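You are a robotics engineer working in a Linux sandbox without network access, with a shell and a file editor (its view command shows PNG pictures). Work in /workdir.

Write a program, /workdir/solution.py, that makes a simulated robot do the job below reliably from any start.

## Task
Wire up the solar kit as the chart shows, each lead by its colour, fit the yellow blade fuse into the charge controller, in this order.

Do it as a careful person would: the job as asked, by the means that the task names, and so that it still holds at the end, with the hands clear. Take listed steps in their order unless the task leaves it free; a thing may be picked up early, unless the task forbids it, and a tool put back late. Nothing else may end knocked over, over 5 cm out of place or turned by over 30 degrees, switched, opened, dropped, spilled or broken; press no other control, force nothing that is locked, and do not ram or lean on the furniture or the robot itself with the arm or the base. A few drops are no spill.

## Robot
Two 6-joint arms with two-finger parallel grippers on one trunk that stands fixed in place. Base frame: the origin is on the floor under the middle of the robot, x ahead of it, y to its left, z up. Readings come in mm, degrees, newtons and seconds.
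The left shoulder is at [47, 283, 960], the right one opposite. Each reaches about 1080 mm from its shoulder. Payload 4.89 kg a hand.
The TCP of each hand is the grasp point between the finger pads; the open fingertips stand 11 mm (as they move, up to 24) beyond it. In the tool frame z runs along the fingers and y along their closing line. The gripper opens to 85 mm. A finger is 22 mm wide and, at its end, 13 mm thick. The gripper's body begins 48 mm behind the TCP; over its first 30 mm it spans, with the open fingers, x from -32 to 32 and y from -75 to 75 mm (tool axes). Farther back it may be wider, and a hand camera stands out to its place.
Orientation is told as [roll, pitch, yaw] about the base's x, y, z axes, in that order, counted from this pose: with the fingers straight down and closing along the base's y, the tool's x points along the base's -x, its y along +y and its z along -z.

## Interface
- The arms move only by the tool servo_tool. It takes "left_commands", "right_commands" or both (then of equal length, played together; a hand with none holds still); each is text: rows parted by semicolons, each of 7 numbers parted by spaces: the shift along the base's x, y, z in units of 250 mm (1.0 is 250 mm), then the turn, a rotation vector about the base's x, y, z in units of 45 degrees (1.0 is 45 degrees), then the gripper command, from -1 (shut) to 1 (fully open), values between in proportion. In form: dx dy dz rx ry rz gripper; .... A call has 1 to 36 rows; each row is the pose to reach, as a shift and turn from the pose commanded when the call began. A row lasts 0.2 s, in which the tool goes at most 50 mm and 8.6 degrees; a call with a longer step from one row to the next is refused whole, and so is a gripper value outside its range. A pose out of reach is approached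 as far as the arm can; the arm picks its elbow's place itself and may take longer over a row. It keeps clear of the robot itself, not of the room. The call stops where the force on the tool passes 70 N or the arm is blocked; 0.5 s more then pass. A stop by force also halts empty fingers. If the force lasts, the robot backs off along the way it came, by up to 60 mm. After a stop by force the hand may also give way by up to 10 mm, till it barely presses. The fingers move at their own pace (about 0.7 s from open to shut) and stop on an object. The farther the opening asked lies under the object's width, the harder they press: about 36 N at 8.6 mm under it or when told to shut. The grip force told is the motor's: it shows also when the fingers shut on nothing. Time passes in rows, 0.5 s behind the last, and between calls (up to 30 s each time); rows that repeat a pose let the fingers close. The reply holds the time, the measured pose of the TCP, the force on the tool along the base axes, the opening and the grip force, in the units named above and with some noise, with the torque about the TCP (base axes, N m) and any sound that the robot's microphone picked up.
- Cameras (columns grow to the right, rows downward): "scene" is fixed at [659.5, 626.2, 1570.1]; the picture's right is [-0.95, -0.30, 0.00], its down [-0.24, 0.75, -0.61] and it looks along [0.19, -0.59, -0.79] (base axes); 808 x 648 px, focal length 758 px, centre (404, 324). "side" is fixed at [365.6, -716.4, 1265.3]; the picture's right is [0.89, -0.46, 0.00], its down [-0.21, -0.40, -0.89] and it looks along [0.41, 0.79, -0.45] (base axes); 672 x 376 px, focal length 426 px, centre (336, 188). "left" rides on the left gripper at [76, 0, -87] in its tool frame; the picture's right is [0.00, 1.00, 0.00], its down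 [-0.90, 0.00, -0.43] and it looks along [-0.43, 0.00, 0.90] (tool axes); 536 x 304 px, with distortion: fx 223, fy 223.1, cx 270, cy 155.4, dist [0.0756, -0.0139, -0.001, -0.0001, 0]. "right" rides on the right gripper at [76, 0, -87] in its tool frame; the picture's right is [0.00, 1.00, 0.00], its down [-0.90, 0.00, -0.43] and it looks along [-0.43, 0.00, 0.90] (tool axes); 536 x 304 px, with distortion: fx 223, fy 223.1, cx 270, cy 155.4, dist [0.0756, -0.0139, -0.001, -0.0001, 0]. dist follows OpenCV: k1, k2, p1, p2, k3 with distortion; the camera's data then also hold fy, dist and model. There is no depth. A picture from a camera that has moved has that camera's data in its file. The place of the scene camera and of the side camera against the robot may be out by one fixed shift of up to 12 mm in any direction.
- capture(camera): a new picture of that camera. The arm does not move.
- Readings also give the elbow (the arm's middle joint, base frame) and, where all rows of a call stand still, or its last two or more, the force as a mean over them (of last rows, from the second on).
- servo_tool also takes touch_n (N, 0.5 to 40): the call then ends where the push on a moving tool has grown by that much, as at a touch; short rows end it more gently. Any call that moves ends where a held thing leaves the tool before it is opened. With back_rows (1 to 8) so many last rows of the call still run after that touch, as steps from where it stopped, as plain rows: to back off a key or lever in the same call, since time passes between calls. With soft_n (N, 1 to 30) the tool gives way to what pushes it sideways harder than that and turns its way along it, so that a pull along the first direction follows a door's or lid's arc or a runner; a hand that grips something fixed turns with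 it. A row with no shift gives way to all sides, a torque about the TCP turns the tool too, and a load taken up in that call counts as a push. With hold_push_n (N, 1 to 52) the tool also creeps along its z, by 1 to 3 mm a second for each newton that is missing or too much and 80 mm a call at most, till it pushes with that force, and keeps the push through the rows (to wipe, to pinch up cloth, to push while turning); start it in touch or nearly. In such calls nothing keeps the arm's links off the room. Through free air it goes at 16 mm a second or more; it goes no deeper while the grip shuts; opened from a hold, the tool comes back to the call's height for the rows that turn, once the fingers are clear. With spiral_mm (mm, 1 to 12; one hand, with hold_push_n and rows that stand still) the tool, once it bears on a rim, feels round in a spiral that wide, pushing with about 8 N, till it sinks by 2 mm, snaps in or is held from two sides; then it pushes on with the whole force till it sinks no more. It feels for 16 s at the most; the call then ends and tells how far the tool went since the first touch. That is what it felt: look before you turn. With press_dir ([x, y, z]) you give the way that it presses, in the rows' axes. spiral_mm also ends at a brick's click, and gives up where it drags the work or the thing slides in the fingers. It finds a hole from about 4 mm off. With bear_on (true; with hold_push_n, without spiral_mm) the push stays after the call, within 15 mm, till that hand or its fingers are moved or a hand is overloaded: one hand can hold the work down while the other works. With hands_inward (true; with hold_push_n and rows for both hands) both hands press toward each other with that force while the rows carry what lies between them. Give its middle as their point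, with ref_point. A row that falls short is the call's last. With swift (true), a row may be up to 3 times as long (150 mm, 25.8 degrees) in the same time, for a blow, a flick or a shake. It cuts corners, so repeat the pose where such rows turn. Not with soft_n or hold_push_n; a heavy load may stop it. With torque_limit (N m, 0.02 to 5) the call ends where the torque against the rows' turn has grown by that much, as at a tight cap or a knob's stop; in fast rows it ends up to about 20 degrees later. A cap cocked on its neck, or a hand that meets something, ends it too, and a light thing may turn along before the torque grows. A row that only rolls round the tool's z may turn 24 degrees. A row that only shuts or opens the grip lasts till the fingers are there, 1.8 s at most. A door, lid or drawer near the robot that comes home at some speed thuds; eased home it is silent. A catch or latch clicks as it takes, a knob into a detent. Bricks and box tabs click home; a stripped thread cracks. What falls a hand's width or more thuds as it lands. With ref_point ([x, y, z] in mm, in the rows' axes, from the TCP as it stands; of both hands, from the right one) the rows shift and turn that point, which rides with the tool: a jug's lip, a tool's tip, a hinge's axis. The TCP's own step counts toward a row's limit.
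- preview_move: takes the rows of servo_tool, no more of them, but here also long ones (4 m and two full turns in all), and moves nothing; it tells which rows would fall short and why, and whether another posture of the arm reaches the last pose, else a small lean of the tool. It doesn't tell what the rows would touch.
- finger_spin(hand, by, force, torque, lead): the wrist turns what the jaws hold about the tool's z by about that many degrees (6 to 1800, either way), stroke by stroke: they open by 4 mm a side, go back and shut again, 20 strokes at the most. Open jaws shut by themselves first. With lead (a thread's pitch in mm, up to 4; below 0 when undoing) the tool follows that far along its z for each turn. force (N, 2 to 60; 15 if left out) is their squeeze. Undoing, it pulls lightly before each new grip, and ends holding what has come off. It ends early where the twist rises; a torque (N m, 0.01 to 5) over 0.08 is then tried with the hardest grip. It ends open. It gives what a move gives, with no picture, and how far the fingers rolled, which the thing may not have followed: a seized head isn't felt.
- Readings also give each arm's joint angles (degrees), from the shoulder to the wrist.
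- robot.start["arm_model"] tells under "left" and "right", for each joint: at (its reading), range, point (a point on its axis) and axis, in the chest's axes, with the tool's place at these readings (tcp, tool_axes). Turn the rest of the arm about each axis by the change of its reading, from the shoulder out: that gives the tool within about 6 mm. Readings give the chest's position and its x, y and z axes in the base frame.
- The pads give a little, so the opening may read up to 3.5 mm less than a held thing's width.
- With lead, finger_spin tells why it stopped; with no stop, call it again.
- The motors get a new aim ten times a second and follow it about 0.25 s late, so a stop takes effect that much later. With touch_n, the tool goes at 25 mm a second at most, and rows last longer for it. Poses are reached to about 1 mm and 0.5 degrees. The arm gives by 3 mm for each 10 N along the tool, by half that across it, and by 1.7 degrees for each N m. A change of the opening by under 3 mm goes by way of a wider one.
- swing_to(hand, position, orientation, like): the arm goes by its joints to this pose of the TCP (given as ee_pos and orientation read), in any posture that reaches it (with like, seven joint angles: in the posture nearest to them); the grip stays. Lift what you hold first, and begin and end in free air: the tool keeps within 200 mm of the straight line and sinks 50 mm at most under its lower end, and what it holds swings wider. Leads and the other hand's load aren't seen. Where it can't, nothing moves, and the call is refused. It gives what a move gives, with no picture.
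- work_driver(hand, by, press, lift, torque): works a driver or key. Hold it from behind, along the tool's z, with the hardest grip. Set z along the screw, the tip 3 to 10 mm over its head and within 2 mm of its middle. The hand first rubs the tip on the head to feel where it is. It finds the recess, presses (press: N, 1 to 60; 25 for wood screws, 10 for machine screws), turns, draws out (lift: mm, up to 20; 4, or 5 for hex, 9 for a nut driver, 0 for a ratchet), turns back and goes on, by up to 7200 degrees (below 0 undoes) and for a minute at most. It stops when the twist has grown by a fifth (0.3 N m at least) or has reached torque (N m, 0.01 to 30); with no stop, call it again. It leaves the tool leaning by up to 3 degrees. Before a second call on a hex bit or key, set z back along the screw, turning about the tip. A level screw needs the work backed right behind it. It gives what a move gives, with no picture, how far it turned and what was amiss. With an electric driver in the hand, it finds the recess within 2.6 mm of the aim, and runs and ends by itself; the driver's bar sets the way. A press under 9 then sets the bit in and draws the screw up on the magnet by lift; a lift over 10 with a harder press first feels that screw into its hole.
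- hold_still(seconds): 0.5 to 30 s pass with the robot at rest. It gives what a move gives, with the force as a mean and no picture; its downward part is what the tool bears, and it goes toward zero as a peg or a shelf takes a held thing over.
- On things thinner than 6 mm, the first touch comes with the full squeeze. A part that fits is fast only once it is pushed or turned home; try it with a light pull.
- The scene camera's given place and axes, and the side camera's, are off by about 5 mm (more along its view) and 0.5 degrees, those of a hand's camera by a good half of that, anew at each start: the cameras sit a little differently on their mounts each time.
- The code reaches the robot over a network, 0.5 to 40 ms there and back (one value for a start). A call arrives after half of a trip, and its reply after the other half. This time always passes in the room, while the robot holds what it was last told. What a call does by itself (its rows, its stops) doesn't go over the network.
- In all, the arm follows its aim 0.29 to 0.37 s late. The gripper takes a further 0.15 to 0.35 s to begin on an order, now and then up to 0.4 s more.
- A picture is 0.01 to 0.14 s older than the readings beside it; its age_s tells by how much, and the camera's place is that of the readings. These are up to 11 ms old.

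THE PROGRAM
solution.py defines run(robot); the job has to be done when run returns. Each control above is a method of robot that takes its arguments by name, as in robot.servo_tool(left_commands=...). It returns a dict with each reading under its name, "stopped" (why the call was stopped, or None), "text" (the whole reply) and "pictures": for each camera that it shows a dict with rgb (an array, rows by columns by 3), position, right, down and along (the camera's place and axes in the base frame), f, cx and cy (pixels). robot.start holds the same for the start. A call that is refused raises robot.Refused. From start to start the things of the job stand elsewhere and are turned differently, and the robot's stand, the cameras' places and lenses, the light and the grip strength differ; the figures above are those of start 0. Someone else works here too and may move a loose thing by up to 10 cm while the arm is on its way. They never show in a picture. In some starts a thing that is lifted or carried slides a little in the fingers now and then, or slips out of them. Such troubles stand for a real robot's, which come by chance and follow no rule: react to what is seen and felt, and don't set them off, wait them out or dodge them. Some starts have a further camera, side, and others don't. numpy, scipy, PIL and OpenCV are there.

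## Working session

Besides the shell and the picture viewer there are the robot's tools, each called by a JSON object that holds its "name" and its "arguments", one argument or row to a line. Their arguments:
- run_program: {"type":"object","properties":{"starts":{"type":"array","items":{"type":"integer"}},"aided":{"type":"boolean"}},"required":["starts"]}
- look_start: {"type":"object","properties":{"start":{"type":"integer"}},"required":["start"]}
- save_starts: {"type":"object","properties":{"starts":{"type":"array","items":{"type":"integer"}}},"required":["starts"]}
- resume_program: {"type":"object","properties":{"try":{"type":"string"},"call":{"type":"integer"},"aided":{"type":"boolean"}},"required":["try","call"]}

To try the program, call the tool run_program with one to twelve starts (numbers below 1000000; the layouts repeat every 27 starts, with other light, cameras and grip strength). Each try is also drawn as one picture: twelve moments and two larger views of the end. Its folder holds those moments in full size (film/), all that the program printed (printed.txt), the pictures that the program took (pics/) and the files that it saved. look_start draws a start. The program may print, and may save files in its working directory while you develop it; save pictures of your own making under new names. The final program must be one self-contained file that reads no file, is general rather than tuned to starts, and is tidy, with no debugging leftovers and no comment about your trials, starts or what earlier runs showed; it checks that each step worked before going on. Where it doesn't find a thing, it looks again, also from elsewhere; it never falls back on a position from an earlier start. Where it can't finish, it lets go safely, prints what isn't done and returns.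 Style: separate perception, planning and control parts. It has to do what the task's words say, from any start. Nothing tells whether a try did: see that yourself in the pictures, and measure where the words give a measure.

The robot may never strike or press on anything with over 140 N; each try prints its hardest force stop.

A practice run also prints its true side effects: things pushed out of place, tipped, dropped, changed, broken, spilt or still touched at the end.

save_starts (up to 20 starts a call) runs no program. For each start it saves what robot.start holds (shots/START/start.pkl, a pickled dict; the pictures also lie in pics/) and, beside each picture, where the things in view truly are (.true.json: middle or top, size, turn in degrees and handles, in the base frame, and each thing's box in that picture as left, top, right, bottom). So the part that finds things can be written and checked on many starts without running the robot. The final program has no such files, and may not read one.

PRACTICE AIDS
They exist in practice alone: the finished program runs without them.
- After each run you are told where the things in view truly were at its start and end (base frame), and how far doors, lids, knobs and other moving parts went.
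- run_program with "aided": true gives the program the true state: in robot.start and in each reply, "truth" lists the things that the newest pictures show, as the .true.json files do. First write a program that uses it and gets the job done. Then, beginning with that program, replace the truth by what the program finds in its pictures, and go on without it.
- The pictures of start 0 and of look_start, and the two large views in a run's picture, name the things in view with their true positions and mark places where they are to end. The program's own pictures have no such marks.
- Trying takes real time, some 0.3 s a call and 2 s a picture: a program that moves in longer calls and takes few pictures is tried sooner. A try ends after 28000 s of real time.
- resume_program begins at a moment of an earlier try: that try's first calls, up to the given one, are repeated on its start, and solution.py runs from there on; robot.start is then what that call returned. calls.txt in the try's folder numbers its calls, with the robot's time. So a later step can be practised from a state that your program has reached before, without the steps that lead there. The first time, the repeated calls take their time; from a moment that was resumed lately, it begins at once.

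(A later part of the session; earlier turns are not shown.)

{"name": "run_program", "arguments": {
  "starts": [2018,2065,2061,2086,2030,2090,2012,2013,2020,433,2016,2068],
  "aided": true
}}

```text
start 2018: the program ran to its end; ended at 1469 s after 347 calls; force stops 0; side effects: none; picture: runs/023_start2018/film.png
truly, at the start (base frame, mm): yellow kit lead middle [709.0, -357.0, 743.0]; yellow barrel plug middle [707.0, -195.0, 747.0], turned 86.0 degrees; yellow barrel plug middle [750.0, -200.0, 747.0], turned 68.0 degrees; red kit lead middle [728.0, -221.0, 744.0]; red barrel plug middle [773.0, -68.0, 747.0], turned 58.0 degrees; red barrel plug middle [814.0, -85.0, 747.0], turned 71.0 degrees; white kit lead middle [575.0, 254.0, 738.0]; white barrel plug middle [622.0, 100.0, 747.0], turned -139.0 degrees; white barrel plug middle [662.0, 118.0, 747.0], turned -166.0 degrees; blue kit lead middle [786.0, 252.0, 743.0]; blue barrel plug middle [723.0, 103.0, 747.0], turned 91.0 degrees; blue barrel plug middle [765.0, 92.0, 747.0], turned 71.0 degrees; yellow blade fuse middle [843.0, 55.0, 744.0], turned -100.0 degrees; charge controller middle [941.0, 0.0, 779.0], turned -90.0 degrees; fuse rest middle [707.0, -19.0, 748.0], turned -89.0 degrees
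truly, at the end (base frame, mm): yellow kit lead middle [748.0, 205.0, 761.0]; yellow barrel plug middle [866.0, 25.0, 775.0], turned -60.0 degrees; yellow barrel plug middle [866.0, 385.0, 775.0], turned 90.0 degrees; red kit lead middle [775.0, 213.0, 757.0]; red barrel plug middle [866.0, 75.0, 775.0], turned -126.0 degrees; red barrel plug middle [866.0, 215.0, 775.0], turned 90.0 degrees; white kit lead middle [747.0, -125.0, 763.0]; white barrel plug middle [866.0, -220.0, 775.0], turned 90.0 degrees; white barrel plug middle [866.0, -75.0, 775.0], turned 90.0 degrees; blue kit lead middle [700.0, -96.0, 755.0]; blue barrel plug middle [863.0, -25.0, 776.0], turned 74.0 degrees; blue barrel plug middle [803.0, -216.0, 747.0], turned 103.0 degrees; yellow blade fuse middle [925.0, -1.0, 823.0], turned 90.0 degrees; charge controller middle [941.0, 0.0, 779.0], turned -90.0 degrees
Setback: a hand was stopped on its way: stopped in row 11 (right hand): the force on the tool changed by as much as was asked; the commanded pose now lies on the row's line, as far along as the tool got
Setback: a hand was stopped on its way: stopped in row 2 (right hand): the force on the tool changed by as much as was asked; the commanded pose now lies on the row's line, as far along as the tool got
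Setback: the yellow lead is caught
Done: the kit is wired and the fuse is fitted.
real 3434 s, sim 1469 s, 92 pics

start 2065: the simulator could not run this start; take another

start 2061: the program ran to its end; ended at 1273 s after 304 calls; force stops 0; side effects: none; picture: runs/023_start2061/film.png
truly, at the start (base frame, mm): yellow kit lead middle [722.0, -63.0, 743.0]; yellow barrel plug middle [613.0, 57.0, 747.0], turned 125.0 degrees; yellow barrel plug middle [650.0, 82.0, 747.0], turned 94.0 degrees; red kit lead middle [800.0, -223.0, 743.0]; red barrel plug middle [782.0, -79.0, 747.0], turned 28.0 degrees; red barrel plug middle [822.0, -60.0, 747.0], turned 94.0 degrees; white kit lead middle [648.0, 392.0, 743.0]; white barrel plug middle [640.0, 231.0, 747.0], turned 93.0 degrees; white barrel plug middle [683.0, 233.0, 747.0], turned 85.0 degrees; blue kit lead middle [721.0, 420.0, 743.0]; blue barrel plug middle [736.0, 261.0, 747.0], turned 139.0 degrees; blue barrel plug middle [779.0, 266.0, 747.0], turned 111.0 degrees; yellow blade fuse middle [859.0, 230.0, 744.0], turned -40.0 degrees; charge controller middle [941.0, 100.0, 779.0], turned -90.0 degrees; fuse rest middle [736.0, 104.0, 748.0], turned -58.0 degrees
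truly, at the end (base frame, mm): yellow kit lead middle [755.0, 300.0, 751.0]; yellow barrel plug middle [865.0, 125.0, 774.0], turned 8.0 degrees; yellow barrel plug middle [866.0, 485.0, 775.0], turned 175.0 degrees; red kit lead middle [714.0, 263.0, 756.0]; red barrel plug middle [866.0, 315.0, 774.0], turned 1.0 degrees; red barrel plug middle [866.0, 175.0, 776.0], turned -90.0 degrees; white kit lead middle [710.0, -33.0, 757.0]; white barrel plug middle [866.0, -120.0, 775.0], turned -36.0 degrees; white barrel plug middle [866.0, 25.0, 775.0], turned 48.0 degrees; blue kit lead middle [736.0, -103.0, 754.0]; blue barrel plug middle [866.0, 75.0, 775.0], turned -133.0 degrees; blue barrel plug middle [866.0, -275.0, 775.0], turned 69.0 degrees; yellow blade fuse middle [925.0, 99.0, 823.0], turned 90.0 degrees; charge controller middle [941.0, 100.0, 779.0], turned -90.0 degrees
Done: the kit is wired and the fuse is fitted.
real 3248 s, sim 1273 s, 86 pics

start 2086: the simulator could not run this start; take another

start 2030: the simulator could not run this start; take another

start 2090: the program ran to its end; ended at 1285 s after 309 calls; force stops 0; side effects: none; picture: runs/023_start2090/film.png
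truly, at the start (base frame, mm): yellow kit lead middle [610.0, -265.0, 743.0]; yellow barrel plug middle [656.0, -110.0, 747.0], turned 15.0 degrees; yellow barrel plug middle [696.0, -128.0, 747.0], turned 12.0 degrees; red kit lead middle [740.0, -215.0, 743.0]; red barrel plug middle [723.0, -51.0, 747.0], turned 105.0 degrees; red barrel plug middle [764.0, -65.0, 747.0], turned 49.0 degrees; white kit lead middle [626.0, 317.0, 743.0]; white barrel plug middle [637.0, 155.0, 747.0], turned 109.0 degrees; white barrel plug middle [680.0, 164.0, 747.0], turned 96.0 degrees; blue kit lead middle [777.0, 328.0, 743.0]; blue barrel plug middle [800.0, 168.0, 747.0], turned 123.0 degrees; blue barrel plug middle [843.0, 180.0, 747.0], turned 103.0 degrees; yellow blade fuse middle [732.0, 33.0, 744.0], turned -68.0 degrees; charge controller middle [941.0, 50.0, 779.0], turned -90.0 degrees; fuse rest middle [661.0, 41.0, 748.0], turned -95.0 degrees
truly, at the end (base frame, mm): yellow kit lead middle [736.0, 256.0, 753.0]; yellow barrel plug middle [866.0, 75.0, 775.0], turned -16.0 degrees; yellow barrel plug middle [866.0, 435.0, 775.0], turned -100.0 degrees; red kit lead middle [727.0, 241.0, 757.0]; red barrel plug middle [865.0, 125.0, 774.0], turned -3.0 degrees; red barrel plug middle [866.0, 265.0, 775.0], turned 95.0 degrees; white kit lead middle [714.0, -104.0, 769.0]; white barrel plug middle [866.0, -170.0, 775.0], turned 96.0 degrees; white barrel plug middle [866.0, -25.0, 775.0], turned 120.0 degrees; blue kit lead middle [758.0, -148.0, 753.0]; blue barrel plug middle [865.0, 24.0, 774.0], turned -177.0 degrees; blue barrel plug middle [866.0, -325.0, 775.0], turned -89.0 degrees; yellow blade fuse middle [925.0, 50.0, 823.0], turned 90.0 degrees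; charge controller middle [941.0, 50.0, 779.0], turned -90.0 degrees
Done: the kit is wired and the fuse is fitted.
real 3312 s, sim 1285 s, 86 pics

start 2012: the program ran to its end; ended at 1273 s after 310 calls; force stops 0; side effects: none; picture: runs/023_start2012/film.png
truly, at the start (base frame, mm): yellow kit lead middle [577.0, -140.0, 739.0]; yellow barrel plug middle [617.0, 17.0, 747.0], turned -40.0 degrees; yellow barrel plug middle [658.0, 0.0, 747.0], turned -15.0 degrees; red kit lead middle [804.0, -342.0, 743.0]; red barrel plug middle [810.0, -180.0, 747.0], turned 108.0 degrees; red barrel plug middle [854.0, -187.0, 747.0], turned 57.0 degrees; white kit lead middle [644.0, 272.0, 743.0]; white barrel plug middle [653.0, 110.0, 747.0], turned 108.0 degrees; white barrel plug middle [696.0, 118.0, 747.0], turned 95.0 degrees; blue kit lead middle [775.0, 162.0, 743.0]; blue barrel plug middle [734.0, 16.0, 747.0], turned 63.0 degrees; blue barrel plug middle [774.0, -3.0, 747.0], turned 68.0 degrees; yellow blade fuse middle [812.0, 145.0, 747.0], turned -24.0 degrees; charge controller middle [941.0, 0.0, 779.0], turned -90.0 degrees
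truly, at the end (base frame, mm): yellow kit lead middle [737.0, 214.0, 766.0]; yellow barrel plug middle [866.0, 385.0, 774.0], turned 10.0 degrees; yellow barrel plug middle [866.0, 25.0, 775.0], turned 16.0 degrees; red kit lead middle [710.0, 164.0, 761.0]; red barrel plug middle [866.0, 215.0, 774.0], turned 85.0 degrees; red barrel plug middle [866.0, 75.0, 775.0], turned 90.0 degrees; white kit lead middle [709.0, -156.0, 754.0]; white barrel plug middle [865.0, -75.0, 774.0], turned 9.0 degrees; white barrel plug middle [866.0, -220.0, 775.0], turned -88.0 degrees; blue kit lead middle [758.0, -220.0, 751.0]; blue barrel plug middle [865.0, -25.0, 774.0], turned -179.0 degrees; blue barrel plug middle [866.0, -375.0, 775.0], turned -136.0 degrees; yellow blade fuse middle [925.0, -1.0, 823.0], turned 90.0 degrees; charge controller middle [941.0, 0.0, 779.0], turned -90.0 degrees
Done: the kit is wired and the fuse is fitted.
real 3221 s, sim 1273 s, 86 pics

start 2013: the program ran to its end; ended at 1384 s after 322 calls; force stops 0; side effects: none; picture: runs/023_start2013/film.png
truly, at the start (base frame, mm): yellow kit lead middle [637.0, -254.0, 743.0]; yellow barrel plug middle [613.0, -93.0, 747.0], turned 91.0 degrees; yellow barrel plug middle [657.0, -93.0, 747.0], turned 76.0 degrees; red kit lead middle [766.0, -308.0, 743.0]; red barrel plug middle [769.0, -146.0, 747.0], turned 109.0 degrees; red barrel plug middle [812.0, -152.0, 747.0], turned 58.0 degrees; white kit lead middle [568.0, 243.0, 733.0]; white barrel plug middle [633.0, 96.0, 747.0], turned -121.0 degrees; white barrel plug middle [670.0, 119.0, 747.0], turned -153.0 degrees; blue kit lead middle [700.0, 190.0, 743.0]; blue barrel plug middle [767.0, 43.0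, 747.0], turned 139.0 degrees; blue barrel plug middle [804.0, 66.0, 747.0], turned 119.0 degrees; yellow blade fuse middle [844.0, -44.0, 744.0], turned -176.0 degrees; charge controller middle [941.0, 0.0, 779.0], turned -90.0 degrees
truly, at the end (base frame, mm): yellow kit lead middle [753.0, 210.0, 752.0]; yellow barrel plug middle [866.0, 25.0, 775.0], turned 24.0 degrees; yellow barrel plug middle [866.0, 385.0, 775.0], turned 163.0 degrees; red kit lead middle [709.0, 152.0, 753.0]; red barrel plug middle [866.0, 215.0, 775.0], turned 90.0 degrees; red barrel plug middle [866.0, 75.0, 775.0], turned -108.0 degrees; white kit lead middle [709.0, -138.0, 756.0]; white barrel plug middle [866.0, -75.0, 775.0], turned -26.0 degrees; white barrel plug middle [866.0, -220.0, 775.0], turned 103.0 degrees; blue kit lead middle [754.0, -205.0, 752.0]; blue barrel plug middle [866.0, -25.0, 775.0], turned -169.0 degrees; blue barrel plug middle [866.0, -375.0, 775.0], turned -54.0 degrees; yellow blade fuse middle [925.0, 0.0, 823.0], turned 90.0 degrees; charge controller middle [941.0, 0.0, 779.0], turned -90.0 degrees
Setback: the fingers shut to 0.0 mm on the yellow fuse
Done: the kit is wired and the fuse is fitted.
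real 3245 s, sim 1384 s, 89 pics

start 2020: the program did not end by itself; ended at 379 s after 124 calls; force stops 0; side effects: none; picture: runs/023_start2020/film.png
truly, at the start (base frame, mm): yellow kit lead middle [611.0, -216.0, 743.0]; yellow barrel plug middle [637.0, -56.0, 747.0], turned 53.0 degrees; yellow barrel plug middle [679.0, -69.0, 747.0], turned 52.0 degrees; red kit lead middle [824.0, -200.0, 743.0]; red barrel plug middle [791.0, -41.0, 747.0], turned 122.0 degrees; red barrel plug middle [835.0, -38.0, 747.0], turned 71.0 degrees; white kit lead middle [618.0, 283.0, 743.0]; white barrel plug middle [653.0, 124.0, 747.0], turned 125.0 degrees; white barrel plug middle [694.0, 139.0, 747.0], turned 108.0 degrees; blue kit lead middle [805.0, 336.0, 743.0]; blue barrel plug middle [801.0, 174.0, 747.0], turned 113.0 degrees; blue barrel plug middle [845.0, 179.0, 747.0], turned 93.0 degrees; yellow blade fuse middle [822.0, 106.0, 744.0], turned 6.0 degrees; charge controller middle [941.0, 50.0, 779.0], turned -90.0 degrees
truly, at the end (base frame, mm): yellow kit lead middle [609.0, -238.0, 742.0]; yellow barrel plug middle [664.0, -121.0, 747.0], turned -58.0 degrees; yellow barrel plug middle [695.0, -82.0, 747.0], turned 57.0 degrees; red kit lead middle [824.0, -200.0, 743.0]; red barrel plug middle [791.0, -41.0, 747.0], turned 122.0 degrees; red barrel plug middle [835.0, -38.0, 747.0], turned 71.0 degrees; white kit lead middle [618.0, 283.0, 743.0]; white barrel plug middle [653.0, 124.0, 747.0], turned 125.0 degrees; white barrel plug middle [694.0, 139.0, 747.0], turned 108.0 degrees; blue kit lead middle [763.0, -147.0, 754.0]; blue barrel plug middle [866.0, 25.0, 775.0], turned 135.0 degrees; blue barrel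 plug middle [865.0, -325.0, 775.0], turned 38.0 degrees; yellow blade fuse middle [912.0, 112.0, 810.0], turned -51.0 degrees; charge controller middle [941.0, 50.0, 779.0], turned -90.0 degrees; fuse rest middle [700.0, 36.0, 748.0], turned -94.0 degrees; wiring chart middle [1143.0, -3.0, 873.0], turned -98.0 degrees
Setback: the fingers shut to 0.2 mm on the yellow fuse

start 433: the program ran to its end; ended at 1299 s after 310 calls; force stops 0; side effects: none; picture: runs/023_start433/film.png
truly, at the start (base frame, mm): yellow kit lead middle [682.0, -243.0, 743.0]; yellow barrel plug middle [655.0, -83.0, 747.0], turned 92.0 degrees; yellow barrel plug middle [699.0, -81.0, 747.0], turned 77.0 degrees; red kit lead middle [785.0, -245.0, 743.0]; red barrel plug middle [788.0, -83.0, 747.0], turned 109.0 degrees; red barrel plug middle [831.0, -90.0, 747.0], turned 58.0 degrees; white kit lead middle [608.0, 382.0, 742.0]; white barrel plug middle [660.0, 228.0, 747.0], turned 160.0 degrees; white barrel plug middle [699.0, 248.0, 747.0], turned 169.0 degrees; blue kit lead middle [813.0, 352.0, 743.0]; blue barrel plug middle [811.0, 190.0, 747.0], turned 114.0 degrees; blue barrel plug middle [855.0, 195.0, 747.0], turned 94.0 degrees; yellow blade fuse middle [844.0, 78.0, 744.0], turned -12.0 degrees; charge controller middle [941.0, 50.0, 779.0], turned -90.0 degrees; fuse rest middle [657.0, 46.0, 748.0], turned -103.0 degrees
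truly, at the end (base frame, mm): yellow kit lead middle [754.0, 260.0, 753.0]; yellow barrel plug middle [866.0, 75.0, 775.0], turned 153.0 degrees; yellow barrel plug middle [866.0, 435.0, 775.0], turned -167.0 degrees; red kit lead middle [765.0, 233.0, 755.0]; red barrel plug middle [865.0, 125.0, 774.0], turned -1.0 degrees; red barrel plug middle [866.0, 265.0, 775.0], turned 149.0 degrees; white kit lead middle [773.0, -125.0, 767.0]; white barrel plug middle [865.0, -170.0, 774.0], turned 4.0 degrees; white barrel plug middle [866.0, -25.0, 775.0], turned -25.0 degrees; blue kit lead middle [760.0, -150.0, 752.0]; blue barrel plug middle [865.0, 24.0, 774.0], turned -163.0 degrees; blue barrel plug middle [866.0, -325.0, 775.0], turned 159.0 degrees; yellow blade fuse middle [925.0, 50.0, 823.0], turned 90.0 degrees; charge controller middle [941.0, 50.0, 779.0], turned -90.0 degrees
Done: the kit is wired and the fuse is fitted.
real 3126 s, sim 1299 s, 86 pics

start 2016: the simulator could not run this start; take another

start 2068: the simulator could not run this start; take another
```

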